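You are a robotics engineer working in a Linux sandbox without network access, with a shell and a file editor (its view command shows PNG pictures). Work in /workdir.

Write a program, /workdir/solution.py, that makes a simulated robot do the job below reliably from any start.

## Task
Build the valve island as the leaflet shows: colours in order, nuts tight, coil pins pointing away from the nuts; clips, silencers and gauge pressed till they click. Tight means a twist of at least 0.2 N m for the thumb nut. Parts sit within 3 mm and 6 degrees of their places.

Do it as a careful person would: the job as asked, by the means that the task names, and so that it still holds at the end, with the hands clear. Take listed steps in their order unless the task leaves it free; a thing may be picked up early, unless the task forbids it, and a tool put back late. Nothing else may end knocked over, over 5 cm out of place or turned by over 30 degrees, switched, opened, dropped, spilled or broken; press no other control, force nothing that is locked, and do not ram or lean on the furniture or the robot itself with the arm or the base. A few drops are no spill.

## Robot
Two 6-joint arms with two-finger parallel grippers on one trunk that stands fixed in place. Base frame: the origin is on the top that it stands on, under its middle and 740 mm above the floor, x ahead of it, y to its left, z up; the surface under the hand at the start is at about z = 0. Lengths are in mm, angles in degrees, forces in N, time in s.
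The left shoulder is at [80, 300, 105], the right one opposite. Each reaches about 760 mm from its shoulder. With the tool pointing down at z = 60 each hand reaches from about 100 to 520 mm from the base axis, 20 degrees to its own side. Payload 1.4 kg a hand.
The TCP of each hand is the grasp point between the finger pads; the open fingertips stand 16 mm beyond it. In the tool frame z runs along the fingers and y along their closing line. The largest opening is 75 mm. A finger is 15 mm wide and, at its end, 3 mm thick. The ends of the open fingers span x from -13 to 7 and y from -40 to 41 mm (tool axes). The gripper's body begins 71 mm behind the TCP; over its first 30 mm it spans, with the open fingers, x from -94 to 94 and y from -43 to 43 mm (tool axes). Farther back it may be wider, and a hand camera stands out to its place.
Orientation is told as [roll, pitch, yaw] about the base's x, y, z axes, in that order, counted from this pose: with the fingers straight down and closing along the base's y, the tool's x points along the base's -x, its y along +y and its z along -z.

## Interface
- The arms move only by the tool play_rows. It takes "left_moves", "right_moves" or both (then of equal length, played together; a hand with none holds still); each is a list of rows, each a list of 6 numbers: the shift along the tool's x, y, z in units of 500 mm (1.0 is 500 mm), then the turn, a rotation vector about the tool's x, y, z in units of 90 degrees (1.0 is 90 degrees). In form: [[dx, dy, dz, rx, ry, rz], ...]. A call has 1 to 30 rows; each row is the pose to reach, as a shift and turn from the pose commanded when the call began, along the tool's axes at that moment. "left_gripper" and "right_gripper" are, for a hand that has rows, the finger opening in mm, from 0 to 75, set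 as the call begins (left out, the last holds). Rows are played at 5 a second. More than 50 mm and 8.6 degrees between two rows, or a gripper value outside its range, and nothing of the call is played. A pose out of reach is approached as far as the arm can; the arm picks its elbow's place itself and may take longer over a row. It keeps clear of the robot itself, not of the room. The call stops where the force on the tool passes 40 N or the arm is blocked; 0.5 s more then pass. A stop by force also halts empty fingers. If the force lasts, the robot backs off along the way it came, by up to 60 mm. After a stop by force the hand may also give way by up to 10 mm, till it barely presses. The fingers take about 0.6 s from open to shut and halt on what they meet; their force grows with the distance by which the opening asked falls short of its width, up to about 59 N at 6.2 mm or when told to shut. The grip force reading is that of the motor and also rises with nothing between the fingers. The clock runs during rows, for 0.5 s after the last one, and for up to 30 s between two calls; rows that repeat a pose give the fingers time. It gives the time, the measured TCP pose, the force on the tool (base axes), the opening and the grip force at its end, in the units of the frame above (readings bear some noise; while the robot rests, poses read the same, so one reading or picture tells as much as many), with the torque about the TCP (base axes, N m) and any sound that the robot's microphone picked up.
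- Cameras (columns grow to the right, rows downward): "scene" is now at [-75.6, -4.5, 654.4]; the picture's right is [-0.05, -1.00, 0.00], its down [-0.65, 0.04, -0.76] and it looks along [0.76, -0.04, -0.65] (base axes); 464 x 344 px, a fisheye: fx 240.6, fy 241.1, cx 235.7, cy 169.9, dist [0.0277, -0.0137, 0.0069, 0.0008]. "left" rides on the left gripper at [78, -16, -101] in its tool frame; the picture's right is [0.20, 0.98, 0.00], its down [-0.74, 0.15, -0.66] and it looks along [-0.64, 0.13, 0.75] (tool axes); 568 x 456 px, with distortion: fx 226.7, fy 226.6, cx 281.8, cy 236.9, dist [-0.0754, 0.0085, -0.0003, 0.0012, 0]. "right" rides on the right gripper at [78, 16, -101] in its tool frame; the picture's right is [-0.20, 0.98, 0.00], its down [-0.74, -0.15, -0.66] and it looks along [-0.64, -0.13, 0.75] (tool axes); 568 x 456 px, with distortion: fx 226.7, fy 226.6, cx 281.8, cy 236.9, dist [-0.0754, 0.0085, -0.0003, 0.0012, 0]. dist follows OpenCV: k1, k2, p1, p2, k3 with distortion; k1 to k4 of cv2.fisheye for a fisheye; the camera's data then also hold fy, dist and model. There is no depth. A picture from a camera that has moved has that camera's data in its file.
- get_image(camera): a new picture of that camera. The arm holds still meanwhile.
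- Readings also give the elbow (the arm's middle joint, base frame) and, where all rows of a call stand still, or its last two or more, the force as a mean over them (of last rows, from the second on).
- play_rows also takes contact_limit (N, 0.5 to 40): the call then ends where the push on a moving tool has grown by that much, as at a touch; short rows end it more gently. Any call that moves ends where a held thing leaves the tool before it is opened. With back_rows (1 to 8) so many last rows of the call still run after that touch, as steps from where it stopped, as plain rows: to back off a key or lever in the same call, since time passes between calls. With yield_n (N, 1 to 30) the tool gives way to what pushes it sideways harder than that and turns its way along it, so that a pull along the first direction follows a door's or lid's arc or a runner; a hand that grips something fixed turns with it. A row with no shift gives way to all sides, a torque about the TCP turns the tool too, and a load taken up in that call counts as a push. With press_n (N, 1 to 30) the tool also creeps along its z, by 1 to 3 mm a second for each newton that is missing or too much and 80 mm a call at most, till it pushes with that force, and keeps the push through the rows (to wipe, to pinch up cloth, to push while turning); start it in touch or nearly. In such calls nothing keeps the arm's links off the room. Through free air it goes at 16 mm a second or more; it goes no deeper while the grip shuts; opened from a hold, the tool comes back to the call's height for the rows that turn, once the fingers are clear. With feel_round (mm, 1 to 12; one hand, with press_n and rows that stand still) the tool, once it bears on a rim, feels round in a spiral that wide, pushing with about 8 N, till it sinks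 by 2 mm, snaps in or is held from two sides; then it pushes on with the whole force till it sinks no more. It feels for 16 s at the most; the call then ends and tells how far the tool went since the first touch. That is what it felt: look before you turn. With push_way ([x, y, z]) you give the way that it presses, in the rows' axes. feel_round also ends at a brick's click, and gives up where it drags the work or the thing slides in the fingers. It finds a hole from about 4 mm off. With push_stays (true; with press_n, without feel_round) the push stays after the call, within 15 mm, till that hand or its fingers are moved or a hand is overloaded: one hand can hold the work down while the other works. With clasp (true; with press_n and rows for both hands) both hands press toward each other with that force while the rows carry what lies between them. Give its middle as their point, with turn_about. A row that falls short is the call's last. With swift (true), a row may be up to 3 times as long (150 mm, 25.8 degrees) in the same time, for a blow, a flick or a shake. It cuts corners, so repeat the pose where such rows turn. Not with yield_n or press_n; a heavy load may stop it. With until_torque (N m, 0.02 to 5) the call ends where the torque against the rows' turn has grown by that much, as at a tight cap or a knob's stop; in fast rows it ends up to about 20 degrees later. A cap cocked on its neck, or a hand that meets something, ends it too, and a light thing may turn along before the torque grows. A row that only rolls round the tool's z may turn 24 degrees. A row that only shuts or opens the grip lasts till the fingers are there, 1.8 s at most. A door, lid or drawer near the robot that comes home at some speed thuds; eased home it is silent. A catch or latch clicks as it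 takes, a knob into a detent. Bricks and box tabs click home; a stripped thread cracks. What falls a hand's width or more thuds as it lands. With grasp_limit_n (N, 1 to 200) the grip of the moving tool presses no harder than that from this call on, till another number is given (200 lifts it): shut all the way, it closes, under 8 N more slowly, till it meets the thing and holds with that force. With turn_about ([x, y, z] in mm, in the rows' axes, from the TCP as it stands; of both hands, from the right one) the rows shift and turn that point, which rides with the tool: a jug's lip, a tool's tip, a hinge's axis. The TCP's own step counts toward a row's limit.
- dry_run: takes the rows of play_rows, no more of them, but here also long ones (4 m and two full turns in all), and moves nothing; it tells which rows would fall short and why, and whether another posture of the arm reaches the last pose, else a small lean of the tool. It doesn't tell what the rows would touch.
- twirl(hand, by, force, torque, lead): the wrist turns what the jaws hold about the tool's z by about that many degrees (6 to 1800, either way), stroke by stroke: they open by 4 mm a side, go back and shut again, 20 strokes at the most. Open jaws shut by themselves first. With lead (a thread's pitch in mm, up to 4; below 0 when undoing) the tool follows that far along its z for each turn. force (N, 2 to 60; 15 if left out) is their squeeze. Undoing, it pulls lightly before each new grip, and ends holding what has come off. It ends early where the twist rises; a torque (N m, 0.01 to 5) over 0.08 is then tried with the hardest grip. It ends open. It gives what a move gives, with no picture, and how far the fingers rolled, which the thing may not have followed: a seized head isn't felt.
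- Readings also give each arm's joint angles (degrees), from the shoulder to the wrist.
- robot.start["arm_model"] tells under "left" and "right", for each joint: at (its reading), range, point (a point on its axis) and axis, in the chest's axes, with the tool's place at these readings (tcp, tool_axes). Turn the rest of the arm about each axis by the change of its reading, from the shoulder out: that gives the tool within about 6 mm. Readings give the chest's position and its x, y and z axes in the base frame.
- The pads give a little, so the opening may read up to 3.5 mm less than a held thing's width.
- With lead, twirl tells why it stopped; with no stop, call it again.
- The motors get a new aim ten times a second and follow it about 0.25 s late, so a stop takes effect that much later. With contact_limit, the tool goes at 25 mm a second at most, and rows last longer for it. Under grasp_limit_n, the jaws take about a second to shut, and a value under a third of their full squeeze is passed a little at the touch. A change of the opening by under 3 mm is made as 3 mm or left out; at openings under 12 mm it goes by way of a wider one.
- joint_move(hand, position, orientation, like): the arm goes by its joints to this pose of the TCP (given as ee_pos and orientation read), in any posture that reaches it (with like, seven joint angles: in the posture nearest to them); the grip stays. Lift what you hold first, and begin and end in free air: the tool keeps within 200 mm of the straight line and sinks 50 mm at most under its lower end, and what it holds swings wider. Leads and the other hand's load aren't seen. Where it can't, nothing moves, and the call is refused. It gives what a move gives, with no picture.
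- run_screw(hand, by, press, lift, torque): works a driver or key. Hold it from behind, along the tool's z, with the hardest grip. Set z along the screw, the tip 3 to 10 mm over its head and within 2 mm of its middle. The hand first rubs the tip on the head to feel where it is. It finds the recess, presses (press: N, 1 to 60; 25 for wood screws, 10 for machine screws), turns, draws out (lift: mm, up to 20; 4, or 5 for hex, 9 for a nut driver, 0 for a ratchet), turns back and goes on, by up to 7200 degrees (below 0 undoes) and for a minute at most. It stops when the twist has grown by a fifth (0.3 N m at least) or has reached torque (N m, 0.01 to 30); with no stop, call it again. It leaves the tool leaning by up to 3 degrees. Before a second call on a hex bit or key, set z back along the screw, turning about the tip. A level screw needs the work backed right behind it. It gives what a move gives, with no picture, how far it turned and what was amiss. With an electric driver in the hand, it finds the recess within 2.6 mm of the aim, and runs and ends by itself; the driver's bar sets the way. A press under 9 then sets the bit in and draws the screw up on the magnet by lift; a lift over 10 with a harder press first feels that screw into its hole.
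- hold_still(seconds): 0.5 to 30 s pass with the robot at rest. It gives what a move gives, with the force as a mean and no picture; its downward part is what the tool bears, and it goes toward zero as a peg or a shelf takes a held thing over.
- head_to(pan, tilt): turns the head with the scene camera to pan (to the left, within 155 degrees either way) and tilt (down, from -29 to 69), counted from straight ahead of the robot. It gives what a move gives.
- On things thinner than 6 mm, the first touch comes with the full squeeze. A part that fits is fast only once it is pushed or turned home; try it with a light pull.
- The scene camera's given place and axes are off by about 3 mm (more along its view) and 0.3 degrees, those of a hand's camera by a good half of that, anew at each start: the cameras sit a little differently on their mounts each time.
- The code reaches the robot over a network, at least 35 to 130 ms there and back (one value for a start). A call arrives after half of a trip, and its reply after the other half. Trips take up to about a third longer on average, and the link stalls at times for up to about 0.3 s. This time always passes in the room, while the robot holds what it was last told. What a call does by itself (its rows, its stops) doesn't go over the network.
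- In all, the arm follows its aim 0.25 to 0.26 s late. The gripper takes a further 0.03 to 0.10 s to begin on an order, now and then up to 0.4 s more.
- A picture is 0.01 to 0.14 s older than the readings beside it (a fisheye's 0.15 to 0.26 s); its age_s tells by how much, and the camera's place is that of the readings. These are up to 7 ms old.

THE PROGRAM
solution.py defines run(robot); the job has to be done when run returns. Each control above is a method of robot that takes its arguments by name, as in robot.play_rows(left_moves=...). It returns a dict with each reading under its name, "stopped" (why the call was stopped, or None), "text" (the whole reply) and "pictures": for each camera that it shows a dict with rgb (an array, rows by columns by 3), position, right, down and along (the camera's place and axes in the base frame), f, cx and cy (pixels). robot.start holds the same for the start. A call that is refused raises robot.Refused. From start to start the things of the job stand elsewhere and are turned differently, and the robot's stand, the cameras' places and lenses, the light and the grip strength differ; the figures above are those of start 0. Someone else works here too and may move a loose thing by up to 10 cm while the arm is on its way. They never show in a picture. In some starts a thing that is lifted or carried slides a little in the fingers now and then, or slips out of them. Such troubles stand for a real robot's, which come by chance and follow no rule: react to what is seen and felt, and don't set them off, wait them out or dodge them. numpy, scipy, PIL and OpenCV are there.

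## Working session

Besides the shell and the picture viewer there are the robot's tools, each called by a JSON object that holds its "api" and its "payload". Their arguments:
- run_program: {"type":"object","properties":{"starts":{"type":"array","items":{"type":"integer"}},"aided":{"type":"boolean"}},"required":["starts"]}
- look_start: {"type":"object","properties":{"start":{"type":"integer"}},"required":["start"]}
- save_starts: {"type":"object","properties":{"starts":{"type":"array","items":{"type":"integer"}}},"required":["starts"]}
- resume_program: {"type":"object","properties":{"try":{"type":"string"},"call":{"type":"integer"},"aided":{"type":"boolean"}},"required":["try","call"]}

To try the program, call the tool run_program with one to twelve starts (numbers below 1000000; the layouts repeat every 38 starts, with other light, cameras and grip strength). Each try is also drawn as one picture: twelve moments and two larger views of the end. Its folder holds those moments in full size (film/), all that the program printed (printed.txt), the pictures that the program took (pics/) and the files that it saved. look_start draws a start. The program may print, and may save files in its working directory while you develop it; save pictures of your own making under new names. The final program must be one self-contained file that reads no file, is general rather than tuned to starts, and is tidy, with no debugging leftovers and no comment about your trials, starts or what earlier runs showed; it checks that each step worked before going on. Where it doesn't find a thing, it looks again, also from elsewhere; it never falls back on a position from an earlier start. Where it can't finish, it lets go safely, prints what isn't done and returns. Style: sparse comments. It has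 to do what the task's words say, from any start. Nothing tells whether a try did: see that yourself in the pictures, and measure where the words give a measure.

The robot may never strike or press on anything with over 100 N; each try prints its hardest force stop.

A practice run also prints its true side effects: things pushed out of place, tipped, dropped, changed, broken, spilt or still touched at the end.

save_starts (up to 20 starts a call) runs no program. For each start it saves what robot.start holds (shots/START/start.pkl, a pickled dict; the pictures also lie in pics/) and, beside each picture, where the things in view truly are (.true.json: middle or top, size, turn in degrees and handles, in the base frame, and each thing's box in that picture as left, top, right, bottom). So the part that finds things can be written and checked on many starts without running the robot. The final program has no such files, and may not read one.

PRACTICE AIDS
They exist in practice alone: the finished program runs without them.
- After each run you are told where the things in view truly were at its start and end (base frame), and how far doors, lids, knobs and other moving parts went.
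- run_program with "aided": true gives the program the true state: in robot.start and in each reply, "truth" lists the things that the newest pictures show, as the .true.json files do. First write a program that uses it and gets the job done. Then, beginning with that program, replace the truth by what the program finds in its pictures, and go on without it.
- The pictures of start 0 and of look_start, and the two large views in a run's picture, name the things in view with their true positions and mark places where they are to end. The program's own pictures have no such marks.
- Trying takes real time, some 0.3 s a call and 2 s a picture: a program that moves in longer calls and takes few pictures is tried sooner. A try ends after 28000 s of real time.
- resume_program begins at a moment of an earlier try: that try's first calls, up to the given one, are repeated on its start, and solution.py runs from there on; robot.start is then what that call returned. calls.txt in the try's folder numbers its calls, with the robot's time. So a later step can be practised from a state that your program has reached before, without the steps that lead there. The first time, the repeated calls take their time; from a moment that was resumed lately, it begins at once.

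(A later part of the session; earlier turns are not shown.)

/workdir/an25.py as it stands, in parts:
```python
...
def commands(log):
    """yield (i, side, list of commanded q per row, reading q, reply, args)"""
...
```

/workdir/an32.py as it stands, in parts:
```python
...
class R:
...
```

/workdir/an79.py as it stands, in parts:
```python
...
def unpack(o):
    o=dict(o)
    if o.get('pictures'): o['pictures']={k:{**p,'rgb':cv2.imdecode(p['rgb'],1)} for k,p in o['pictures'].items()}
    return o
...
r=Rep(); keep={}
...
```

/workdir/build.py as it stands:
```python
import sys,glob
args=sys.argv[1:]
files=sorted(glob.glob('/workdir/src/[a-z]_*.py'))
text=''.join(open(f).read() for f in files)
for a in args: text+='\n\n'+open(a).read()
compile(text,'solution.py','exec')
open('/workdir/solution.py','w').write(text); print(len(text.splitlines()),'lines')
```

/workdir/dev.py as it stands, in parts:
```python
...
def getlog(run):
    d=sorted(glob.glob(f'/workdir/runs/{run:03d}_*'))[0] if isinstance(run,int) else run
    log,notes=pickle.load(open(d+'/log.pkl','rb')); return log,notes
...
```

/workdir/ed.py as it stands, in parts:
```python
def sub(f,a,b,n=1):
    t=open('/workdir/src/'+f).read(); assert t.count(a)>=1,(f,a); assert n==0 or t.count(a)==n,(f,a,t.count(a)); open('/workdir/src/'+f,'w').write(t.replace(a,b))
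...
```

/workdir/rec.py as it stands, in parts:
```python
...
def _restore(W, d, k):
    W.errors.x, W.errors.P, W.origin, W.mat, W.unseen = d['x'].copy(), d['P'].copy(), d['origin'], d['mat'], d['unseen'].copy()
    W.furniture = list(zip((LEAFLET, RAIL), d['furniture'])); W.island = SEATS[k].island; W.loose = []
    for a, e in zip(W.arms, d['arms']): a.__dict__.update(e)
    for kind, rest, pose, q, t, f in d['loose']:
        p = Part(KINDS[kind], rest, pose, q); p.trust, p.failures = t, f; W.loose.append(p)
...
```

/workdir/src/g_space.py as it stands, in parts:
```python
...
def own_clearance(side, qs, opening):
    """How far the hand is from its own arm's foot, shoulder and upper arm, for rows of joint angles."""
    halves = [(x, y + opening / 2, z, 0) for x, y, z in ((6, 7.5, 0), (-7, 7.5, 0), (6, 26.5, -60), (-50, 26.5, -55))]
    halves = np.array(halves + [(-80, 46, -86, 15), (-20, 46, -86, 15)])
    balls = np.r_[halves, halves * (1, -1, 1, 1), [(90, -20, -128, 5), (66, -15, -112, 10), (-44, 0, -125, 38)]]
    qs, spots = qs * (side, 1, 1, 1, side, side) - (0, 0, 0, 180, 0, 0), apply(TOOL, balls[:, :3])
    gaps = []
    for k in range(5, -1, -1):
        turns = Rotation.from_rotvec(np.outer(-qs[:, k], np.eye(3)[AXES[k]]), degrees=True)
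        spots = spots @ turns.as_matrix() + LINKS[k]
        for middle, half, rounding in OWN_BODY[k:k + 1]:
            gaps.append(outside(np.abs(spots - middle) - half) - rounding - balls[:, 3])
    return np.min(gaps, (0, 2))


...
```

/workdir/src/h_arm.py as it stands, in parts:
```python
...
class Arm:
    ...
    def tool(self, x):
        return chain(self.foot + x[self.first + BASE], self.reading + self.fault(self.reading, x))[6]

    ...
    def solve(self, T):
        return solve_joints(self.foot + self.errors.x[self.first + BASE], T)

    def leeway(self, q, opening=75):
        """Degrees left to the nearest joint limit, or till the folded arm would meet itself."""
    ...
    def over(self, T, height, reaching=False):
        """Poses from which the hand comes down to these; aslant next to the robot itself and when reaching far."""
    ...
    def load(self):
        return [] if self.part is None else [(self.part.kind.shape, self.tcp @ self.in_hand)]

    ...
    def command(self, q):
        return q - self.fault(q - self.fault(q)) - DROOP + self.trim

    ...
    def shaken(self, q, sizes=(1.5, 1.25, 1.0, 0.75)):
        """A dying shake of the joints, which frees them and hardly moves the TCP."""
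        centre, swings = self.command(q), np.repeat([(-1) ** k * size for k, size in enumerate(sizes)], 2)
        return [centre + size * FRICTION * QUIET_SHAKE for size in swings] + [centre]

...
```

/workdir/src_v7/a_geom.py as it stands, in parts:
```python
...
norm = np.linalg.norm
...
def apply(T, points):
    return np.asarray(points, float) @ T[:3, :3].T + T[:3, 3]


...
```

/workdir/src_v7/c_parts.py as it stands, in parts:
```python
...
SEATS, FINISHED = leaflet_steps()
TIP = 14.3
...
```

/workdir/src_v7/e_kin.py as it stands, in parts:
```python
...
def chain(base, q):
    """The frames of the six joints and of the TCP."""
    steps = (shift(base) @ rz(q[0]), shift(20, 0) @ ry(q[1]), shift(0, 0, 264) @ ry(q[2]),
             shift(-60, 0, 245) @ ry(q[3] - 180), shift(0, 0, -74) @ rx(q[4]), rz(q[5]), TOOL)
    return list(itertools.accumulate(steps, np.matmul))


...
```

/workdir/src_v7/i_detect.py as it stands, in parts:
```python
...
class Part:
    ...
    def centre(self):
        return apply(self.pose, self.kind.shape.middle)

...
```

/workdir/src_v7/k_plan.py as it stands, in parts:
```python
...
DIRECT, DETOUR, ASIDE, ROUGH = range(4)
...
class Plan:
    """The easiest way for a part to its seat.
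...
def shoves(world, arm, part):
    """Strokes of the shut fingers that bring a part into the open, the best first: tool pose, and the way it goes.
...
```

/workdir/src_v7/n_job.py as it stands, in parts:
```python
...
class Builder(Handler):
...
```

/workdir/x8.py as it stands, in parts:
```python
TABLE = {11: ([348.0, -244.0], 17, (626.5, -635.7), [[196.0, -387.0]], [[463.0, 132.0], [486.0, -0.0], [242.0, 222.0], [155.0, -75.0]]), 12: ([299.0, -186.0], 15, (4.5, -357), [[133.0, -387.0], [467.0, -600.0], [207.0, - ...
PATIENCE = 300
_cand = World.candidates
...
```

```bash
cd /workdir && python - <<'E'
from ed import *
sub('g_space.py',"""    halves = [(x, y + opening / 2, z, 0) for x, y, z in ((6, 7.5, 0), (-7, 7.5, 0), (6, 26.5, -60), (-50, 26.5, -55))]
""","""    finger = (2, 3, 15), (6, 7.5, 0), (-7, 7.5, 0), (6, 26.5, -60), (-50, 26.5, -55)
    halves = [(x, y + opening / 2, z, 0) for x, y, z in finger]
""")
E
grep -n "^STAND" -A5 src/*.py; python build.py; cat > an89.py <<'E'
from replay import *
from an32 import _restore
np.set_printoptions(precision=1,suppress=True,linewidth=200)
for run in ('021_start88','021_start50','021_start126'):
    log,notes=pickle.load(open('runs/'+run+'/log.pkl','rb')); r=R(); r.start=unpack(log[0][2]); W=Builder(r)
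    S=pickle.load(open('snap_'+run+'.pkl','rb')); _restore(W,S[40],0)
    p=min(W.loose,key=lambda p:norm(p.centre[:2]-(4,-355))); a=W.arms[1]; p.seen_by={a}
    for f,way in ((0,DIRECT),(0,DETOUR),(0,ROUGH),(1,ROUGH),(2,ROUGH),(4,ROUGH)):
        p.failures=f; plan=Plan(W,p,SEATS[15],way); st=plan.pick
        if not st: print(run,f,way,None); continue
        qs=a.solve(np.array([a.over(st.tool,h,True) for h in (0,7,14,21,28,36)])); c=np.array([a.command(q) for q in qs])
        sh=np.array(a.shaken(qs[0]))
        print(run,p.centre,f,way,'cost %.1f'%plan.cost,st.opening,st.proper,'tip',apply(st.tool,(0,0,TIP)),'z',st.tool[:3,2].round(2).tolist(),'y',st.tool[:3,1].round(2).tolist(),qs[0].round(),'j1cmd',c[:,0].min().round(1),'own',own_clearance(-1,c,st.opening),own_clearance(-1,sh,st.opening).min().round(1))
    for T,s in itertools.islice(shoves(W,a,p),2):
        qs=a.solve(np.array([a.over(T,h) for h in (0,7,14,21,28,36)])); c=np.array([a.command(q) for q in qs])
        print(' stroke',s,'tip',apply(T,(0,0,TIP)),'z',T[:3,2],qs[0],own_clearance(-1,c,0),own_clearance(-1,c,20))
E
python an89.py
```

```text
src/c_parts.py:54:STAND = Shape([rod((0, 0, 0), 25, 52, DARK), rod((0, 0, 0), 520, 24, DARK, ry(-12)[:3, 2])]
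src/c_parts.py-55-              + [box((23, 97), (y - 102, y + 102), (0, 2), DARK) for y in (-300, 300)]
src/c_parts.py-56-              + [rod((60, y, 0), 135, 40, DARK) for y in (-300, 300)], 40)
src/c_parts.py-57-
src/c_parts.py-58-
src/c_parts.py-59-class Kind:
2492 lines
021_start88 0 0 None
021_start88 0 1 None
021_start88 0 3 None
021_start88 1 3 None
021_start88 [   6.5 -359.5    6.3] 2 3 cost 38.4 54 True tip [   5.1 -357.9    8.8] z [0.48, 0.37, -0.79] y [0.3, -0.92, -0.24] [-143.   13.  135.   69.    0.  -24.] j1cmd -145.1 own [ 7.7  9.4 10.6 11.2 14.1 19.6] 6.2
021_start88 [   6.5 -359.5    6.3] 4 3 cost 38.4 54 True tip [   5.1 -357.9    8.8] z [0.48, 0.37, -0.79] y [0.3, -0.92, -0.24] [-143.   13.  135.   69.    0.  -24.] j1cmd -145.1 own [ 7.7  9.4 10.6 11.2 14.1 19.6] 6.2
 stroke [-15.8 -58.9   0. ] tip [  -4.8 -361.9   11.3] z [-0.6  0.5 -0.7] [-86.6   5.2 141.8  71.6 -32.4 -69.5] [ 3.5  2.9  3.8  4.9  8.5 15.1] [ 2.2  4.1  5.6  4.6  6.6 12.1]
 stroke [-15.8 -58.9   0. ] tip [  -5.4 -358.2   10.9] z [-0.2  0.6 -0.8] [-109.1   -3.1  141.2   71.1  -24.1  -70.5] [ 2.7  1.6  3.9  7.6 12.5 20.1] [-0.6  0.3  4.5  8.6 12.3 17.7]
Traceback (most recent call last):
  File "/workdir/an89.py", line 6, in <module>
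    S=pickle.load(open('snap_'+run+'.pkl','rb')); _restore(W,S[40],0)
                                                             ~^^^^
KeyError: 40
```

```bash
cd /workdir && cat an73.py | head -30; (timeout 100 python an73.py 201 210 204 202 126 132 114 205 116 2>&1 | cut -c1-200 | tail -40); sed -i 's/^PATIENCE = 300/PATIENCE = 200/' x8.py; python build.py x8.py rec.py
```

```text
from replay import *
from an57 import why
CASES={'201':(17,PLUG_SILENCER,0,(626.5,-635.7),44),'210':(17,PLUG_SILENCER,0,(483.3,-135),95),'204':(14,COIL_CLIP,0,(71.2,6.8),0),'202':(15,COIL_CLIP,0,(4.5,-357),0),'126':(15,COIL_CLIP,0,(6.3,-353),0),'132':(15,COIL_CLIP,0,(133.4,-319),0),'114':(17,PLUG_SILENCER,0,(604,-507),78)}
for c in sys.argv[1:]:
    k,kind,rest,xy,yaw=CASES[c]; W=world('runs/01%d_start'%(8 if c>'200' else 7)+c,k); seat=SEATS[k]
    W.loose=[p for p in W.loose if norm(p.centre[:2]-xy)>30 and p.kind is not kind and p.quality>.6]
    p=Part(kind,rest,rz(yaw)@kind.rests[rest]); p.pose=shift(*(xy-p.centre[:2]))@p.pose; W.loose.append(p); print(c,p.centre,p.pose[:3,2])
    for p.failures in (0,1,2,3,4):
        t=time.time(); _,plan=W.choose(seat,[p],(DIRECT,DETOUR,ROUGH)); st=plan.pick
        if st:
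            a=st.arm; qs=a.solve(np.array([st.tool,a.over(st.tool,LIFT,True)])); R=Router(W,a,st.opening)
            try: r=len(R.route(a.park,qs[1]))
            except NoWay: r='NOWAY'
            print('  plan',p.failures,plan.way,round(plan.cost,1),a.name,lean(st.tool),st.width,st.opening,qs[0].round(),a.leeway(qs,st.opening),[round(hand_clearance(a,q,plan.rooms[W.arms.index(a)][0],st.opening),1) for q in qs],r,'%.1fs'%(time.time()-t)); break
    a=min(W.arms,key=lambda a:norm(p.centre-a.foot)); t=time.time()
    print('  shove',[(s.round(),lean(T)) for T,s in itertools.islice(shoves(W,a,p),1)],'%.1fs'%(time.time()-t))
    t=time.time(); print('  look',[(a.frames(q)[6]@a.mount)[:3,3].round() for q in itertools.islice(Router(W,a,75).lookouts(p.centre),2)],'%.1fs'%(time.time()-t))
201 [ 626.5  -635.7     8.99] [0.72 0.69 0.  ]
  plan 0 1 27.1 right -45 47.0 69.0 [-28.  66.  36.  34. -13. -13.] [12.31 30.24] [15.0, 15.0] 3 0.5s
  shove [(array([-59.,  16.,   0.]), -20)] 0.8s
  look [array([ 399., -475.,  156.]), array([ 467., -407.,  156.])] 0.0s
210 [ 483.3  -135.      8.99] [-0.09  1.    0.  ]
  plan 0 3 24.1 right -10 47.0 75 [ 22.  50.  57.  64.  -3. -16.] [21.97 13.45] [np.float64(1.8), 15.0] 3 1.4s
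  shove [(array([ 0., 36.,  0.]), 0)] 3.0s
  look [array([ 442., -294.,  190.]), array([ 426., -290.,  190.])] 0.1s
204 [71.2  6.8  6.7] [0. 0. 1.]
  plan 0 3 23.1 left 35 20 54 [-64.  26. 113.  58. -31.  60.] [30.03 17.88] [np.float64(5.0), 15.0] 3 9.4s
  shove [] 9.4s
  look [array([ 89., 171., 188.]), array([119., 219., 175.])] 0.0s
202 [   4.5 -357.     6.7] [0. 0. 1.]
  plan 1 3 35.4 right 29 20 54 [-143.    9.  137.   67.   -1.  -25.] [1.35 1.58] [np.float64(7.7), 15.0] 3 1.0s
  shove [(array([-16., -59.,   0.]), 0)] 1.5s
  look [array([ 131., -376.,  216.]), array([ 148., -403.,  200.])] 0.0s
126 [   6.3 -353.     6.7] [0. 0. 1.]
  plan 1 3 41.5 right 34 20 54 [-145.   13.  135.   69.    1.  -24.] [ 1.54 -0.51] [np.float64(6.4), 15.0] 3 1.0s
  shove [(array([-16., -59.,   0.]), 0)] 1.9s
  look [array([ 132., -375.,  216.]), array([ 149., -402.,  200.])] 0.0s
132 [ 133.4 -319.     6.7] [0. 0. 1.]
  plan 0 3 29.2 right 34 20 40 [-29.  11. 138.  69.  -2. -21.] [0.76 7.83] [np.float64(7.9), 15.0] 3 1.2s
  shove [(array([43., 43.,  0.]), 20)] 9.0s
  look [array([  39., -370.,  227.]), array([  26., -403.,  210.])] 0.0s
114 [ 604.   -507.      8.99] [0.21 0.98 0.  ]
  plan 0 3 35.2 right -30 47.0 54.0 [-23.  55.  50.  47.  11.  20.] [25.92 16.18] [np.float64(2.3), np.float64(2.3)] 3 1.1s
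  shove [(array([-59., -16.,   0.]), -30)] 0.6s
  look [array([ 423., -418.,  196.]), array([ 409., -412.,  178.])] 0.0s
Traceback (most recent call last):
  File "/workdir/an73.py", line 5, in <module>
    k,kind,rest,xy,yaw=CASES[c]; W=world('runs/01%d_start'%(8 if c>'200' else 7)+c,k); seat=SEATS[k]
                       ~~~~~^^^
KeyError: '205'
2617 lines
```

{"api": "run_program", "payload": {"starts": [50,88,126,202,132,56], "aided": true}}

```text
start 50: the program ran to its end; ended at 214 s after 81 calls; force stops 0; side effects: none; picture: runs/022_start50/film.png
truly, at the start (base frame, mm): blue pilot valve middle [171.0, -217.0, 35.0], turned 133.0 degrees; black valve coil middle [191.0, -442.0, 15.0], turned -168.0 degrees; silver pilot valve middle [286.0, 303.0, 35.0], turned -164.0 degrees; green valve coil middle [118.0, -531.0, 15.0], turned 101.0 degrees; red pilot valve middle [48.0, -112.0, 35.0], turned 85.0 degrees; green valve coil middle [428.0, -309.0, 15.0], turned -42.0 degrees; silver pilot valve middle [411.0, 97.0, 35.0], turned 11.0 degrees; black valve coil middle [165.0, -660.0, 15.0], turned 159.0 degrees; thumb nut middle [224.0, 222.0, 9.0], turned 39.0 degrees; coil clip middle [133.0, -387.0, 7.0], turned 152.0 degrees; thumb nut middle [236.0, 54.0, 9.0], turned -19.0 degrees; coil clip middle [467.0, -600.0, 7.0], turned -98.0 degrees; thumb nut middle [336.0, 124.0, 9.0], turned -78.0 degrees; coil clip middle [207.0, -348.0, 7.0], turned -63.0 degrees; thumb nut middle [324.0, 26.0, 9.0], turned -157.0 degrees; coil clip middle [4.0, -355.0, 7.0], turned -169.0 degrees
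truly, at the end (base frame, mm): blue pilot valve middle [171.0, -217.0, 35.0], turned 133.0 degrees; black valve coil middle [191.0, -442.0, 15.0], turned -168.0 degrees; silver pilot valve middle [286.0, 303.0, 35.0], turned -164.0 degrees; red pilot valve middle [48.0, -112.0, 35.0], turned 85.0 degrees; green valve coil middle [428.0, -309.0, 15.0], turned -42.0 degrees; silver pilot valve middle [411.0, 97.0, 35.0], turned 11.0 degrees; black valve coil middle [165.0, -660.0, 15.0], turned 159.0 degrees; thumb nut middle [224.0, 222.0, 9.0], turned 39.0 degrees; thumb nut middle [236.0, 54.0, 9.0], turned -19.0 degrees; coil clip middle [467.0, -600.0, 7.0], turned -98.0 degrees; thumb nut middle [336.0, 124.0, 9.0], turned -78.0 degrees; coil clip middle [207.0, -348.0, 7.0], turned -63.0 degrees; thumb nut middle [324.0, 26.0, 9.0], turned -157.0 degrees; coil clip middle [4.0, -355.0, 7.0], turned -169.0 degrees; plug-in silencer middle [378.0, -600.0, 9.0], turned 178.0 degrees; plug-in silencer middle [308.0, -460.0, 9.0], turned -156.0 degrees
layout 12 stopped the job takes too long
done 0 troubles 1 calls 82 real 327 cpu 101

start 88: the program ran to its end; ended at 204 s after 80 calls; force stops 0; side effects: none; picture: runs/022_start88/film.png
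truly, at the start (base frame, mm): blue pilot valve middle [171.0, -217.0, 35.0], turned 133.0 degrees; black valve coil middle [191.0, -442.0, 15.0], turned -168.0 degrees; silver pilot valve middle [286.0, 303.0, 35.0], turned -164.0 degrees; green valve coil middle [118.0, -531.0, 15.0], turned 101.0 degrees; red pilot valve middle [48.0, -112.0, 35.0], turned 85.0 degrees; green valve coil middle [428.0, -309.0, 15.0], turned -42.0 degrees; silver pilot valve middle [411.0, 97.0, 35.0], turned 11.0 degrees; black valve coil middle [165.0, -660.0, 15.0], turned 159.0 degrees; thumb nut middle [224.0, 222.0, 9.0], turned 39.0 degrees; coil clip middle [133.0, -387.0, 7.0], turned 152.0 degrees; thumb nut middle [236.0, 54.0, 9.0], turned -19.0 degrees; coil clip middle [467.0, -600.0, 7.0], turned -98.0 degrees; thumb nut middle [336.0, 124.0, 9.0], turned -78.0 degrees; coil clip middle [207.0, -348.0, 7.0], turned -63.0 degrees; thumb nut middle [324.0, 26.0, 9.0], turned -157.0 degrees; coil clip middle [4.0, -355.0, 7.0], turned -169.0 degrees
truly, at the end (base frame, mm): blue pilot valve middle [171.0, -217.0, 35.0], turned 133.0 degrees; black valve coil middle [191.0, -442.0, 15.0], turned -168.0 degrees; silver pilot valve middle [286.0, 303.0, 35.0], turned -164.0 degrees; green valve coil middle [118.0, -531.0, 15.0], turned 101.0 degrees; red pilot valve middle [48.0, -112.0, 35.0], turned 85.0 degrees; green valve coil middle [428.0, -309.0, 15.0], turned -42.0 degrees; silver pilot valve middle [411.0, 97.0, 35.0], turned 11.0 degrees; black valve coil middle [165.0, -660.0, 15.0], turned 159.0 degrees; thumb nut middle [224.0, 222.0, 9.0], turned 39.0 degrees; coil clip middle [123.0, -24.0, 7.0], turned -31.0 degrees; thumb nut middle [236.0, 54.0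, 9.0], turned -19.0 degrees; coil clip middle [467.0, -600.0, 7.0], turned -98.0 degrees; thumb nut middle [336.0, 124.0, 9.0], turned -78.0 degrees; coil clip middle [207.0, -348.0, 7.0], turned -63.0 degrees; thumb nut middle [324.0, 26.0, 9.0], turned -157.0 degrees; coil clip middle [4.0, -355.0, 7.0], turned -169.0 degrees
trouble the right arm fell short
layout 12 stopped the job takes too long
done 0 troubles 2 calls 81 real 283 cpu 65

start 126: the program ran to its end; ended at 199 s after 79 calls; force stops 0; side effects: none; picture: runs/022_start126/film.png
truly, at the start (base frame, mm): blue pilot valve middle [171.0, -217.0, 35.0], turned 133.0 degrees; black valve coil middle [191.0, -442.0, 15.0], turned -168.0 degrees; silver pilot valve middle [286.0, 303.0, 35.0], turned -164.0 degrees; green valve coil middle [118.0, -531.0, 15.0], turned 101.0 degrees; red pilot valve middle [48.0, -112.0, 35.0], turned 85.0 degrees; green valve coil middle [428.0, -309.0, 15.0], turned -42.0 degrees; silver pilot valve middle [411.0, 97.0, 35.0], turned 11.0 degrees; black valve coil middle [165.0, -660.0, 15.0], turned 159.0 degrees; thumb nut middle [224.0, 222.0, 9.0], turned 39.0 degrees; coil clip middle [133.0, -387.0, 7.0], turned 152.0 degrees; thumb nut middle [236.0, 54.0, 9.0], turned -19.0 degrees; coil clip middle [467.0, -600.0, 7.0], turned -98.0 degrees; thumb nut middle [336.0, 124.0, 9.0], turned -78.0 degrees; coil clip middle [207.0, -348.0, 7.0], turned -63.0 degrees; thumb nut middle [324.0, 26.0, 9.0], turned -157.0 degrees; coil clip middle [4.0, -355.0, 7.0], turned -169.0 degrees
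truly, at the end (base frame, mm): blue pilot valve middle [171.0, -217.0, 35.0], turned 133.0 degrees; black valve coil middle [191.0, -442.0, 15.0], turned -168.0 degrees; silver pilot valve middle [286.0, 303.0, 35.0], turned -164.0 degrees; green valve coil middle [118.0, -531.0, 15.0], turned 101.0 degrees; red pilot valve middle [48.0, -112.0, 35.0], turned 85.0 degrees; green valve coil middle [428.0, -309.0, 15.0], turned -42.0 degrees; silver pilot valve middle [411.0, 97.0, 35.0], turned 11.0 degrees; black valve coil middle [165.0, -660.0, 15.0], turned 159.0 degrees; thumb nut middle [224.0, 222.0, 9.0], turned 39.0 degrees; coil clip middle [133.0, -387.0, 7.0], turned 152.0 degrees; thumb nut middle [236.0, 54.0, 9.0], turned -19.0 degrees; coil clip middle [467.0, -600.0, 7.0], turned -98.0 degrees; thumb nut middle [336.0, 124.0, 9.0], turned -78.0 degrees; coil clip middle [207.0, -348.0, 7.0], turned -63.0 degrees; thumb nut middle [324.0, 26.0, 9.0], turned -157.0 degrees; coil clip middle [150.0, -31.0, 7.0], turned 180.0 degrees
layout 12 held True at 180
done 0 troubles 0 calls 80 real 288 cpu 57

start 202: the program ran to its end; ended at 221 s after 81 calls; force stops 0; side effects: none; picture: runs/022_start202/film.png
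truly, at the start (base frame, mm): blue pilot valve middle [171.0, -217.0, 35.0], turned 133.0 degrees; black valve coil middle [191.0, -442.0, 15.0], turned -168.0 degrees; silver pilot valve middle [286.0, 303.0, 35.0], turned -164.0 degrees; green valve coil middle [118.0, -531.0, 15.0], turned 101.0 degrees; red pilot valve middle [48.0, -112.0, 35.0], turned 85.0 degrees; green valve coil middle [428.0, -309.0, 15.0], turned -42.0 degrees; silver pilot valve middle [411.0, 97.0, 35.0], turned 11.0 degrees; black valve coil middle [165.0, -660.0, 15.0], turned 159.0 degrees; thumb nut middle [224.0, 222.0, 9.0], turned 39.0 degrees; coil clip middle [133.0, -387.0, 7.0], turned 152.0 degrees; thumb nut middle [236.0, 54.0, 9.0], turned -19.0 degrees; coil clip middle [467.0, -600.0, 7.0], turned -98.0 degrees; thumb nut middle [336.0, 124.0, 9.0], turned -78.0 degrees; coil clip middle [207.0, -348.0, 7.0], turned -63.0 degrees; thumb nut middle [324.0, 26.0, 9.0], turned -157.0 degrees; coil clip middle [4.0, -355.0, 7.0], turned -169.0 degrees
truly, at the end (base frame, mm): blue pilot valve middle [171.0, -217.0, 35.0], turned 133.0 degrees; black valve coil middle [191.0, -442.0, 15.0], turned -168.0 degrees; silver pilot valve middle [286.0, 303.0, 35.0], turned -164.0 degrees; red pilot valve middle [48.0, -112.0, 35.0], turned 85.0 degrees; green valve coil middle [428.0, -309.0, 15.0], turned -42.0 degrees; silver pilot valve middle [411.0, 97.0, 35.0], turned 11.0 degrees; black valve coil middle [165.0, -660.0, 15.0], turned 159.0 degrees; thumb nut middle [224.0, 222.0, 9.0], turned 39.0 degrees; thumb nut middle [236.0, 54.0, 9.0], turned -19.0 degrees; coil clip middle [467.0, -600.0, 7.0], turned -98.0 degrees; thumb nut middle [336.0, 124.0, 9.0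], turned -78.0 degrees; thumb nut middle [324.0, 26.0, 9.0], turned -157.0 degrees; coil clip middle [4.0, -355.0, 7.0], turned -169.0 degrees; plug-in silencer middle [378.0, -600.0, 9.0], turned 178.0 degrees; plug-in silencer middle [308.0, -460.0, 9.0], turned -156.0 degrees; pressure gauge middle [474.0, -451.0, 22.0], turned 104.0 degrees
layout 12 stopped the job takes too long
done 0 troubles 1 calls 82 real 339 cpu 109

start 132: the program ran to its end; ended at 183 s after 72 calls; force stops 0; side effects: none; picture: runs/022_start132/film.png
truly, at the start (base frame, mm): blue pilot valve middle [226.0, -82.0, 35.0], turned 143.0 degrees; black valve coil middle [115.0, -492.0, 15.0], turned -67.0 degrees; silver pilot valve middle [347.0, -4.0, 35.0], turned -77.0 degrees; green valve coil middle [284.0, -680.0, 15.0], turned -76.0 degrees; red pilot valve middle [466.0, -220.0, 35.0], turned -151.0 degrees; green valve coil middle [193.0, -183.0, 15.0], turned 174.0 degrees; silver pilot valve middle [151.0, 138.0, 35.0], turned 126.0 degrees; black valve coil middle [209.0, -276.0, 15.0], turned 31.0 degrees; thumb nut middle [357.0, 100.0, 9.0], turned -34.0 degrees; coil clip middle [328.0, -468.0, 7.0], turned 18.0 degrees; thumb nut middle [469.0, -142.0, 9.0], turned 46.0 degrees; coil clip middle [133.0, -316.0, 7.0], turned -54.0 degrees; thumb nut middle [293.0, 55.0, 9.0], turned -85.0 degrees; coil clip middle [214.0, -466.0, 7.0], turned 140.0 degrees; thumb nut middle [249.0, 101.0, 9.0], turned 104.0 degrees; coil clip middle [240.0, -398.0, 7.0], turned -7.0 degrees
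truly, at the end (base frame, mm): blue pilot valve middle [226.0, -82.0, 35.0], turned 143.0 degrees; black valve coil middle [115.0, -492.0, 15.0], turned -67.0 degrees; silver pilot valve middle [347.0, -4.0, 35.0], turned -77.0 degrees; green valve coil middle [284.0, -680.0, 15.0], turned -76.0 degrees; red pilot valve middle [466.0, -220.0, 35.0], turned -151.0 degrees; green valve coil middle [193.0, -183.0, 15.0], turned 174.0 degrees; silver pilot valve middle [151.0, 138.0, 35.0], turned 126.0 degrees; black valve coil middle [209.0, -276.0, 15.0], turned 31.0 degrees; thumb nut middle [357.0, 100.0, 9.0], turned -34.0 degrees; coil clip middle [328.0, -468.0, 7.0], turned 18.0 degrees; thumb nut middle [469.0, -142.0, 9.0], turned 46.0 degrees; coil clip middle [147.0, -26.0, 7.0], turned -44.0 degrees; thumb nut middle [293.0, 55.0, 9.0], turned -85.0 degrees; coil clip middle [214.0, -466.0, 7.0], turned 140.0 degrees; thumb nut middle [249.0, 101.0, 9.0], turned 104.0 degrees; coil clip middle [240.0, -398.0, 7.0], turned -7.0 degrees
layout 18 held True at 165
done 0 troubles 0 calls 73 real 272 cpu 61

start 56: the program ran to its end; ended at 183 s after 72 calls; force stops 0; side effects: none; picture: runs/022_start56/film.png
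truly, at the start (base frame, mm): blue pilot valve middle [226.0, -82.0, 35.0], turned 143.0 degrees; black valve coil middle [115.0, -492.0, 15.0], turned -67.0 degrees; silver pilot valve middle [347.0, -4.0, 35.0], turned -77.0 degrees; green valve coil middle [284.0, -680.0, 15.0], turned -76.0 degrees; red pilot valve middle [466.0, -220.0, 35.0], turned -151.0 degrees; green valve coil middle [193.0, -183.0, 15.0], turned 174.0 degrees; silver pilot valve middle [151.0, 138.0, 35.0], turned 126.0 degrees; black valve coil middle [209.0, -276.0, 15.0], turned 31.0 degrees; thumb nut middle [357.0, 100.0, 9.0], turned -34.0 degrees; coil clip middle [328.0, -468.0, 7.0], turned 18.0 degrees; thumb nut middle [469.0, -142.0, 9.0], turned 46.0 degrees; coil clip middle [133.0, -316.0, 7.0], turned -54.0 degrees; thumb nut middle [293.0, 55.0, 9.0], turned -85.0 degrees; coil clip middle [214.0, -466.0, 7.0], turned 140.0 degrees; thumb nut middle [249.0, 101.0, 9.0], turned 104.0 degrees; coil clip middle [240.0, -398.0, 7.0], turned -7.0 degrees
truly, at the end (base frame, mm): blue pilot valve middle [226.0, -82.0, 35.0], turned 143.0 degrees; black valve coil middle [115.0, -492.0, 15.0], turned -67.0 degrees; silver pilot valve middle [347.0, -4.0, 35.0], turned -77.0 degrees; green valve coil middle [284.0, -680.0, 15.0], turned -76.0 degrees; red pilot valve middle [466.0, -220.0, 35.0], turned -151.0 degrees; green valve coil middle [193.0, -183.0, 15.0], turned 174.0 degrees; silver pilot valve middle [151.0, 138.0, 35.0], turned 126.0 degrees; black valve coil middle [209.0, -276.0, 15.0], turned 31.0 degrees; thumb nut middle [357.0, 100.0, 9.0], turned -34.0 degrees; coil clip middle [328.0, -468.0, 7.0], turned 18.0 degrees; thumb nut middle [469.0,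 -142.0, 9.0], turned 46.0 degrees; coil clip middle [123.0, -31.0, 7.0], turned 173.0 degrees; thumb nut middle [293.0, 55.0, 9.0], turned -85.0 degrees; coil clip middle [214.0, -466.0, 7.0], turned 140.0 degrees; thumb nut middle [249.0, 101.0, 9.0], turned 104.0 degrees; coil clip middle [240.0, -398.0, 7.0], turned -7.0 degrees
layout 18 held True at 165
done 0 troubles 0 calls 73 real 279 cpu 62
```

```bash
cd /workdir; for n in 50 88 126 202; do echo == $n; cut -c1-150 runs/022_start$n/trace.txt | tail -n +5; done; cat > an90.py <<'E'
from replay import *
from an32 import _restore
np.set_printoptions(precision=1,suppress=True,linewidth=200)
for run in sys.argv[1:]:
    log,notes=pickle.load(open('runs/'+run+'/log.pkl','rb')); r=R(); r.start=unpack(log[0][2]); W=Builder(r)
    S=pickle.load(open('snap_'+run+'.pkl','rb')); k=sorted(S)[min(2,len(S)-1)]; _restore(W,S[k],0)
    p=min(W.loose,key=lambda p:norm(p.centre[:2]-(4,-355))); a=W.arms[1]; p.seen_by={a}
    for f,way in ((0,ROUGH),(1,ROUGH),(2,ROUGH),(4,ROUGH)):
        p.failures=f; plan=Plan(W,p,SEATS[15],way); st=plan.pick
        if not st: print(run,f,way,None); continue
        qs=a.solve(np.array([a.over(st.tool,h,True) for h in (0,7,14,21,28,36)])); c=np.array([a.command(q) for q in qs])
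        sh=np.array(a.shaken(qs[0]))
        print(run,p.centre,f,way,'cost %.1f'%plan.cost,st.opening,st.proper,'tip',apply(st.tool,(0,0,TIP)),'z',st.tool[:3,2].round(2).tolist(),qs[0].round(),'j1cmd',c[:,0].min().round(1),'own',own_clearance(-1,c,st.opening),own_clearance(-1,sh,st.opening).min().round(1),a.leeway(qs,st.opening))
E
python build.py; for n in 50 88 126 202; do python an79.py 022_start$n 46 2>&1 | tail -5 & done; wait; python an90.py 022_start50 022_start88 022_start126 022_start202
```

```text
== 50
94 #36  inspect right clip [3.8 -359.8] ['black coil r0 0.30', 'clip r0 0.91']
98 #38  inspect right clip [5.6 -357.5] ['clip r0 0.80']
98 #38  +set_aside black coil
98 #38  +search clip
207 #80 TROUBLE the job takes too long look_at<search
== 88
95 #35  inspect right clip [3.4 -357.0] ['gauge r1 0.43', 'clip r0 0.87']
99 #37  inspect right clip [7.2 -359.8] ['clip r0 0.76']
99 #37  +set_aside clip
106 #39  inspect right clip [135.9 -393.3] ['clip r0 0.80']
124 #46  grasp ok right lean 0 w 18.5 20 42  fit 0.92 [0.6 0.9 -0.4] off [-2.4 0.0 -0.5]
142 #54  laid [125.0 -25.0] 0
154 #59  inspect right clip [7.0 -359.8] ['clip r0 0.82']
154 #59  +shove right
170 #64   > right hand : row 3 (row 3: the arm would meet the robot's body; short by 8.0 mm 
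174 #66  jump right
193 #74   > right hand : row 1 (row 1: the arm would meet the robot's body; short by 24.0 mm
193 #74 TROUBLE the right arm fell short heed<play<follow<rise<let_go<grasp
193 #74  +recover 
197 #76  jump right
201 #77  +relocate 
203 #80 TROUBLE the job takes too long look_at<inspect
== 126
96 #35  inspect right clip [6.6 -347.1] ['clip r0 0.89']
100 #37  inspect right clip [6.1 -352.6] ['clip r0 0.78']
105 #39  inspect right clip [6.3 -352.5] ['clip r0 0.87']
105 #39  +shove right
114 #43   > right hand : row 5 (row 5: the arm would meet the robot's body; short by 10.0 mm
118 #45  jump right
135 #52  grasp ok right lean 29 w 18.8 20 54 ROUGH fit 0.88 [0.8 0.6 -0.0] off [-2.2 0.0 -4.3]
157 #60  laid [125.0 -600.0] 0
164 #64  inspect right clip [125.0 -600.0] ['clip r0 0.93']
175 #69  grasp ok right lean -10 w 18.6 20 42  fit 0.93 [-0.7 -0.5 -0.1] off [0.3 0.0 -0.5]
180 #72  +put_away right
193 #78  laid [150.7 -23.4] 0
== 202
94 #36  inspect right clip [3.0 -355.0] ['black coil r4 0.26', 'clip r0 0.87']
97 #38  inspect right clip [8.2 -356.2] ['clip r0 0.56']
97 #38  +set_aside black coil
97 #38  +search clip
215 #80 TROUBLE the job takes too long look_at<search
2492 lines
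35 take [   3.  -355.     6.7] 0 0 inf None
37 take [   8.2 -356.2    6.5] 0 0 inf None
37 take [   8.2 -356.2    6.5] 1 0 inf None
39 take [   8.2 -355.8    7. ] 1 0 inf None
end
35 take [   3.8 -359.8    6.7] 0 0 inf None
37 take [   5.6 -357.5    6.1] 0 0 inf None
37 take [   5.6 -357.5    6.1] 1 0 inf None
39 take [   5.1 -357.4    6.2] 1 0 inf None
end
36 take [   6.1 -352.6    5.9] 1 0 inf None
38 take [   6.3 -352.5    6.5] 1 0 inf None
38 take [   6.3 -352.5    6.5] 2 0 inf None
40 take [   5.8 -352.2    6.3] 2 3 40.3 ('right', np.int64(54), array([-144.,    8.,  137.,   68.,   -0.,  -26.]))
end
36 take [   7.2 -359.8    6.2] 1 0 inf None
38 take [   7.  -359.8    6.5] 1 0 inf None
38 take [ 135.9 -393.3    6.8] 0 2 16.4 ('right', np.int64(42), array([-57., -26., 148.,  54.,  -3., -37.]))
40 take [ 134.1 -392.4    6.1] 0 2 16.0 ('right', np.int64(42), array([-62., -22., 147.,  55.,  -0., -39.]))
end
022_start50 0 3 None
022_start50 1 3 None
022_start50 [   5.1 -357.4    6.2] 2 3 cost 38.9 54 True tip [   3.8 -356.     8.7] z [0.5, 0.34, -0.79] [-145.   13.  135.   69.    1.  -24.] j1cmd -147.1 own [ 6.5  8.3 10.5 12.5 15.5 21. ] 5.1 [0.6 1.6 2.1 1.7 1.3 0.9]
022_start50 [   5.1 -357.4    6.2] 4 3 cost 38.9 54 True tip [   3.8 -356.     8.7] z [0.5, 0.34, -0.79] [-145.   13.  135.   69.    1.  -24.] j1cmd -147.1 own [ 6.5  8.3 10.5 12.5 15.5 21. ] 5.1 [0.6 1.6 2.1 1.7 1.3 0.9]
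022_start88 0 3 None
022_start88 1 3 None
022_start88 [   7.  -359.8    6.5] 2 3 cost 41.1 54 True tip [   5.6 -358.2    9. ] z [0.49, 0.35, -0.79] [-144.   13.  135.   69.    1.  -24.] j1cmd -146.1 own [ 6.2  7.9 10.1 11.3 14.2 19.7] 4.8 [0.5 1.4 2.4 2.7 2.3 1.9]
022_start88 [   7.  -359.8    6.5] 4 3 cost 41.1 54 True tip [   5.6 -358.2    9. ] z [0.49, 0.35, -0.79] [-144.   13.  135.   69.    1.  -24.] j1cmd -146.1 own [ 6.2  7.9 10.1 11.3 14.2 19.7] 4.8 [0.5 1.4 2.4 2.7 2.3 1.9]
022_start126 0 3 None
022_start126 1 3 None
022_start126 2 3 None
022_start126 [   6.3 -352.5    6.5] 4 3 cost 42.6 54 True tip [   4.6 -350.6    9. ] z [0.42, 0.44, -0.79] [-137.   14.  134.   70.   -2.  -21.] j1cmd -140.1 own [ 7.7  7.4  8.2  9.5 13.3 19.9] 6.4 [1.7 1.3 1.8 2.2 3.9 5.5]
022_start202 0 3 None
022_start202 1 3 None
022_start202 [   8.2 -355.8    7. ] 2 3 cost 41.4 54 True tip [   6.8 -354.3    9.5] z [0.5, 0.35, -0.79] [-144.   13.  135.   70.    0.  -24.] j1cmd -146.8 own [ 5.9  7.8 10.1 11.3 14.9 21.1] 4.4 [0.4 1.4 2.4 2.  1.6 1.2]
022_start202 [   8.2 -355.8    7. ] 4 3 cost 41.4 54 True tip [   6.8 -354.3    9.5] z [0.5, 0.35, -0.79] [-144.   13.  135.   70.    0.  -24.] j1cmd -146.8 own [ 5.9  7.8 10.1 11.3 14.9 21.1] 4.4 [0.4 1.4 2.4 2.  1.6 1.2]
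```

```bash
cd /workdir && python sh.py runs/022_start88 66 75 | cut -c1-170; python sh.py runs/022_start126 47 54 | cut -c1-170;  python - <<'E'
from an25 import *
np.set_printoptions(precision=1,suppress=True,linewidth=200)
log,notes=getlog('runs/022_start88')
for i,h,c,q,o,a in commands(log):
    if i in (70,73,74):
        print(i,[l[60:] for l in o['text'].splitlines() if 'out of reach' in l],o['right_width'])
        for x in c[:8]: print('  ',x.round(1),chain(np.array([60,-300,105.]),x)[6][:3,3],own_clearance(-1,x[None],o['right_width']))
E
grep -n "flat" src/*.py; diff src_v6/k_plan.py src/k_plan.py
```

```text
66 join r 0  174.2 [ 101.6 -611.   278.2] [  33.  -10. -160.] w 0.0 gf 39.6 F [ 0.  0. -0.] tq -0.02  
67 play r 3 limit_n=200 gripper=54 175.5 [ 102.3 -611.2  278.1] [  33.  -10. -160.] w 54.2 gf 0.1 F [-1. -1. -0.] tq 0.01 [0.1 0.3 0.1 0.1 0.1 0.1] 
68 play r 29  182.0 [ -10.2 -383.6   65.8] [ -16.   36. -171.] w 54.2 gf 0.1 F [-0. -0.  0.] tq -0.03 [ 0.3 -0.  -0.3  0.2  0.2 -0.3] 
69 get_image []
70 play r 16  186.0 [  16.6 -366.2   33.3] [ -18.   38. -171.] w 54.1 gf 0.1 F [-1.  1.  4.] tq -0.08 [ 0.  -0.5 -0.4  2.  -0.2 -0. ] 
71 play r 9  188.4 [  16.7 -366.4   33.2] [ -18.   38. -171.] w 53.7 gf 0.0 F [-1. -1.  8.] tq -0.15 [-0.  -0.9 -0.6  2.7 -0.4 -0.1] 
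72 play r 9  190.9 [  16.4 -366.6   33.7] [ -17.   38. -171.] w 53.9 gf 0.1 F [-2.  1. 10.] tq -0.1 [-0.2 -1.  -1.   3.4 -0.3  0.4] 
73 play r 3 limit_n=200 gripper=54 192.1 [  16.4 -366.5   33.8] [ -17.   38. -171.] w 53.9 gf 0.1 F [-3. -1.  7.] tq -0.2 [-0.3 -0.8 -0.8  1.6 -0.2  0.3] 
74 play r 5  193.0 [  16.4 -366.5   33.8] [ -17.   38. -171.] w 53.9 gf 0.1 F [-3. -1.  6.] tq -0.19 [  2.3   0.2  12.2 -12.4   2.3  -2.4] 
75 play r 12  196.2 [-149.9 -505.6  261.8] [  18.  -30. -168.] w 54.2 gf 0.2 F [ 0.  1. -5.] tq -0.03 [  2.3 -13.7  28.  -11.8  -3.3  -2.6] 
47 play r 26  125.7 [ -15.  -377.    66.5] [ -15.   32. -178.] w 54.4 gf 0.0 F [ 1. -1.  1.] tq 0.03 [ 0.3  0.1 -0.1  0.1  0.  -0.1] 
48 get_image []
49 play r 16  129.8 [  11.5 -367.9   31.6] [ -16.   32. -178.] w 54.2 gf 0.1 F [-3. -1.  4.] tq 0.06 [ 0.1 -0.3 -0.8  1.2 -0.2  0.1] 
50 play r 9  132.2 [  11.3 -367.8   31.3] [ -15.   32. -178.] w 54.2 gf 0.1 F [-3.  1.  6.] tq -0.04 [-0.2 -0.6 -1.   1.8 -0.2  0.5] 
51 play r 9  134.7 [  11.6 -368.1   31.2] [ -15.   32. -178.] w 54.0 gf 0.0 F [-4.  0.  9.] tq -0.03 [-0.4 -1.  -1.3  2.2 -0.2  0.7] 
52 play r 3 limit_n=200 gripper=0 135.9 [  12.9 -367.1   29.3] [ -15.   32. -178.] w 18.8 gf 53.2 F [2. 2. 2.] tq 0.07 [-0.4 -0.7 -0.   1.  -0.2  0.6] 
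53 play r 5  137.5 [ -16.4 -377.    67.5] [ -15.   32. -177.] w 18.8 gf 52.8 F [ 6.  2. -1.] tq -0.12 [ 0.3 -1.2  1.3 -1.7  1.1 -0.9] 
54 play r 30  144.3 [  -2.1 -587.1  146. ] [-17.   4. -47.] w 18.8 gf 52.9 F [-1. -0.  4.] tq -0.08 [-0.3 -0.9 -0.9  1.3  1.6 -1.7] 
70 [] 54.1
   [-142.    12.6  124.2   82.4    1.5  -22.7] [ -10.3 -382.    65.1] [17.9]
   [-142.3   13.4  125.9   80.4    0.8  -22. ] [  -8.7 -377.    56.5] [13.6]
   [-142.6   14.2  127.6   78.9    0.2  -21.6] [  -6.  -371.7   50.1] [10.1]
   [-142.7   14.2  128.    78.5    0.2  -21.5] [  -5.2 -370.7   48.6] [9.6]
   [-141.6   14.3  129.3   77.2    1.6  -23.1] [   1.8 -374.1   44.1] [9.]
   [-140.9   14.4  132.3   74.     3.1  -24.1] [  11.8 -373.6   33.8] [8.5]
   [-140.4   14.8  135.1   70.9    3.4  -24.6] [  19.5 -370.    23.6] [5.4]
   [-140.2   14.9  135.4   70.1    3.5  -24.7] [  19.7 -370.5   21. ] [6.3]
73 [] 53.9
   [-140.6   14.5  135.    70.3    2.6  -23.7] [  15.7 -369.2   21.8] [10.]
   [-140.7   14.4  134.8   72.1    2.6  -23.5] [  18.2 -366.7   27.8] [6.1]
   [-140.7   14.4  134.8   72.1    2.6  -23.5] [  18.2 -366.7   27.8] [6.1]
   [-140.7   14.4  134.8   72.1    2.6  -23.5] [  18.2 -366.7   27.8] [6.1]
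74 ["ow 1 (row 1: the arm would meet the robot's body; short by 24.0 mm and 3.0 degrees)"] 53.9
   [-140.7   14.4  134.8   72.1    2.6  -23.5] [  18.2 -366.7   27.8] [6.1]
   [-141.7   11.9  130.6   76.4    1.   -22. ] [   2.4 -370.3   44.2] [6.5]
   [-142.2   11.7  128.1   79.5    0.7  -21.6] [  -3.  -371.8   55.2] [6.4]
   [-142.7   11.6  125.5   82.5    0.4  -21.2] [  -8.5 -373.5   66. ] [11.]
   [-143.2   12.9  122.5   85.4    0.1  -20.8] [ -15.  -376.    74.9] [19.]
   [-143.3   13.4  121.7   86.1    0.   -20.8] [ -16.6 -376.7   77. ] [21.2]
src/b_shape.py:55:        flat = [k for k in range(6) if depth[k] < 0.2]
src/b_shape.py:56:        outer = max(flat, key=lambda k: s['offsets'][k] if k > 1 else k) if flat else None
src/b_shape.py:98:        close = np.flatnonzero(to @ to - np.maximum(rays @ to, 0) ** 2 < (self.radius + 1) ** 2)
src/d_view.py:4:GLARE = 0.96  # seen more steeply than this, flat tops shine
src/d_view.py:28:            flat = local[..., :2] * (t * np.polyval([d[3], d[2], d[1], d[0], 1], t * t) / r)[..., None]
src/d_view.py:33:            flat = np.stack([x * k + 2 * d[2] * x * y + d[3] * (r2 + 2 * x * x),
src/d_view.py:35:        return np.clip(flat * self.focus + self.centre, -9e3, 9e3)
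src/d_view.py:44:            flat = cv2.fisheye.undistortPoints(pixels, K, self.dist[:4])
src/d_view.py:46:            flat = cv2.undistortPointsIter(pixels, K, self.dist[:5], None, None, (3, 20, 1e-4))
src/d_view.py:47:        return unit(np.c_[flat[:, 0], np.ones(len(flat))]) @ self.pose[:3, :3].T
src/d_view.py:83:        ids = np.flatnonzero(shown & view.inside(pixels))
src/f_bench.py:17:    """Likely poses of a shape that lies flat, from its look at height z."""
src/f_bench.py:29:        rows, columns = (np.flatnonzero((norm(turned - turned[0, 0], axis=2) > 0.05).any(k)) for k in (1, 0))
src/f_bench.py:60:    rows, columns = (np.flatnonzero(mat.sum(k) > 40) for k in (1, 0))
src/g_space.py:52:            near = np.flatnonzero(self.distances(middle[None])[:, 0] < reach + least)
src/i_detect.py:69:    def flat(self):
src/i_detect.py:228:        cells, gains = np.flatnonzero(paint), gains.reshape(len(paint), -1)
src/k_plan.py:194:    They push it from behind, or press lightly on a flat one and draw it along.
src/k_plan.py:204:    for way, length, drawn in itertools.product((rz(a)[:3, 0] for a in range(0, 360, 15)), (55, 30), {0, part.flat}):
src/k_plan.py:321:        fair = np.flatnonzero((arm.leeway(q) > 2) & (T[:, 2] @ LOW_POINTS.T > LOW_MARGINS + 82).all(1))
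src/l_handle.py:172:        elif part.failures > 2.5 - (part.flat and plan.cost > 40) and part.quality > 0.4 and self.shove(arm, part):
8a9
> BULK = np.array([(0, 0, 5, 6), (-20, 0, -35, 20), (-70, 0, -86, 30), (-44, 0, -150, 46), (84, 0, -108, 25)])
59,61c60,62
< def eased(world, part):
<     """Where to aim for a part that is hard to get: a little away from what it lies next to, or nearer the arm."""
<     steps = 3.5 * np.array([rz(a)[:3, 0] for a in range(0, 360, 15)])
---
> def eased(world, part, by):
>     """A shift of the aim for a part that is hard to get: away from what it lies next to, or nearer the arm."""
>     steps = by * np.array([rz(a)[:3, 0] for a in range(0, 360, 15)])
64,65c65
<     step = steps[reach.argmin()] if reach.min() > 620 else steps[space.argmax()] * (space.min() < 30)
<     return shift(step) @ part.pose
---
>     return shift(steps[reach.argmin()] if reach.min() > 620 else steps[space.argmax()] * (space.min() < 30))
102c102,103
<         states = [(eased(world, part) if way == ROUGH else part.pose, part.rest, 0), (world.manifold @ seat.pose, 0, 0)]
---
>         lying = eased(world, part, 3.5) @ part.pose if way == ROUGH else part.pose
>         states = [(lying, part.rest, 0), (world.manifold @ seat.pose, 0, 0)]
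191c192,195
<     """Strokes of the shut fingers that push a part into the open, the best first: tool pose, and the way it goes."""
---
>     """Strokes of the shut fingers that bring a part into the open, the best first: tool pose, and the way it goes.
> 
>     They push it from behind, or press lightly on a flat one and draw it along.
>     """
195c199
<     angles = np.array(list(itertools.product(range(0, 360, 10), range(-50, 51, 10), range(-36, 37, 12))))
---
>     angles = np.array(list(itertools.product(range(0, 360, 10), range(-50, 51, 10), range(-48, 49, 12))))
197,199c201,204
<     least, farthest = min(beside.distances(spots + EZ).min() - 1, 0.5), max(norm((centre - arm.foot)[:2]) - 15, 540)
<     options = []
<     for way, length in itertools.product((rz(a)[:3, 0] for a in range(0, 360, 15)), (55, 30)):
---
>     on_top = eased(world, part, 5.5) @ shift(*centre[:2], spots[:, 2].max() - 5) @ turns
>     on_top[:, :3, 3] += np.einsum('kij,kj->ki', turns[:, :3, :2], np.clip(8 * turns[:, 2, :2], -1, 1) * (6.5, 2.9))
>     least, now, options = min(beside.distances(spots + EZ).min() - 1, 0.5), norm((centre - arm.foot)[:2]), []
>     for way, length, drawn in itertools.product((rz(a)[:3, 0] for a in range(0, 360, 15)), (55, 30), {0, part.flat}):
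203c208,209
<         if beside.distances(swept + EZ).min() < least or reach > farthest or (end[:2] < world.mat[:, 0] + 30).any():
---
>         if (beside.distances(swept + EZ).min() < least or not min(now + 15, 130) < reach < max(now - 15, 540)
>                 or (end[:2] < world.mat[:, 0] + 30).any()):
205c211
<         worth = min(beside.distances(end[None]).min(), 60) - 0.4 * abs(reach - 300)
---
>         worth = min(beside.distances(end[None]).min(), 60) - 0.4 * abs(reach - 300) - 15 * drawn
207c213
<         T, stroke = shift(start) @ turns, (length + 6) * way
---
>         T, stroke = on_top if drawn else shift(start) @ turns, (length + 6) * way
212,214c218,222
<         options += [(worth + ease[k], qs[:, k], T[k], stroke) for k in np.argsort(-ease)[:40] if leeway[k] > 0.5]
<     for _, qs, T, stroke in sorted(options, key=lambda option: -option[0]):
<         if all(hand_clearance(arm, q, whole if k < 2 else beside, 0) > 1.5 for k, q in enumerate(qs)):
---
>         rooms = [whole, beside if drawn else whole] + [beside] * 3
>         fair = (k for k in np.argsort(-ease) if leeway[k] > -0.7 and beside.clearance([moved(T[k], BULK)]) > 0)
>         options += [(worth + ease[k], zip(qs[:, k], rooms), T[k], stroke) for k in itertools.islice(fair, 40)]
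>     for _, stages, T, stroke in sorted(options, key=lambda option: -option[0]):
>         if all(hand_clearance(arm, q, room, 0) > 1.5 for q, room in stages):
252,254c260,262
<         inward = unit((self.arm.foot - T[:3, 3]) * (1, 1, 0))
<         paths = [q[None]] + [self.arm.line(shift(rise * EZ + pull * inward) @ T, q)
<                              for pull in (0, 45, 110, -50) for rise in (30, 60, 100)]
---
>         inward, ahead = unit((self.arm.foot - T[:3, 3]) * (1, 1, 0)), unit(T[:3, 3] * (1, 1, 0))
>         pulls = [pull * inward for pull in (0, 45, 110, -50)] + [70 * ahead]
>         paths = [q[None]] + [self.arm.line(shift(rise * EZ + pull) @ T, q) for pull in pulls for rise in (30, 60, 100)]
```

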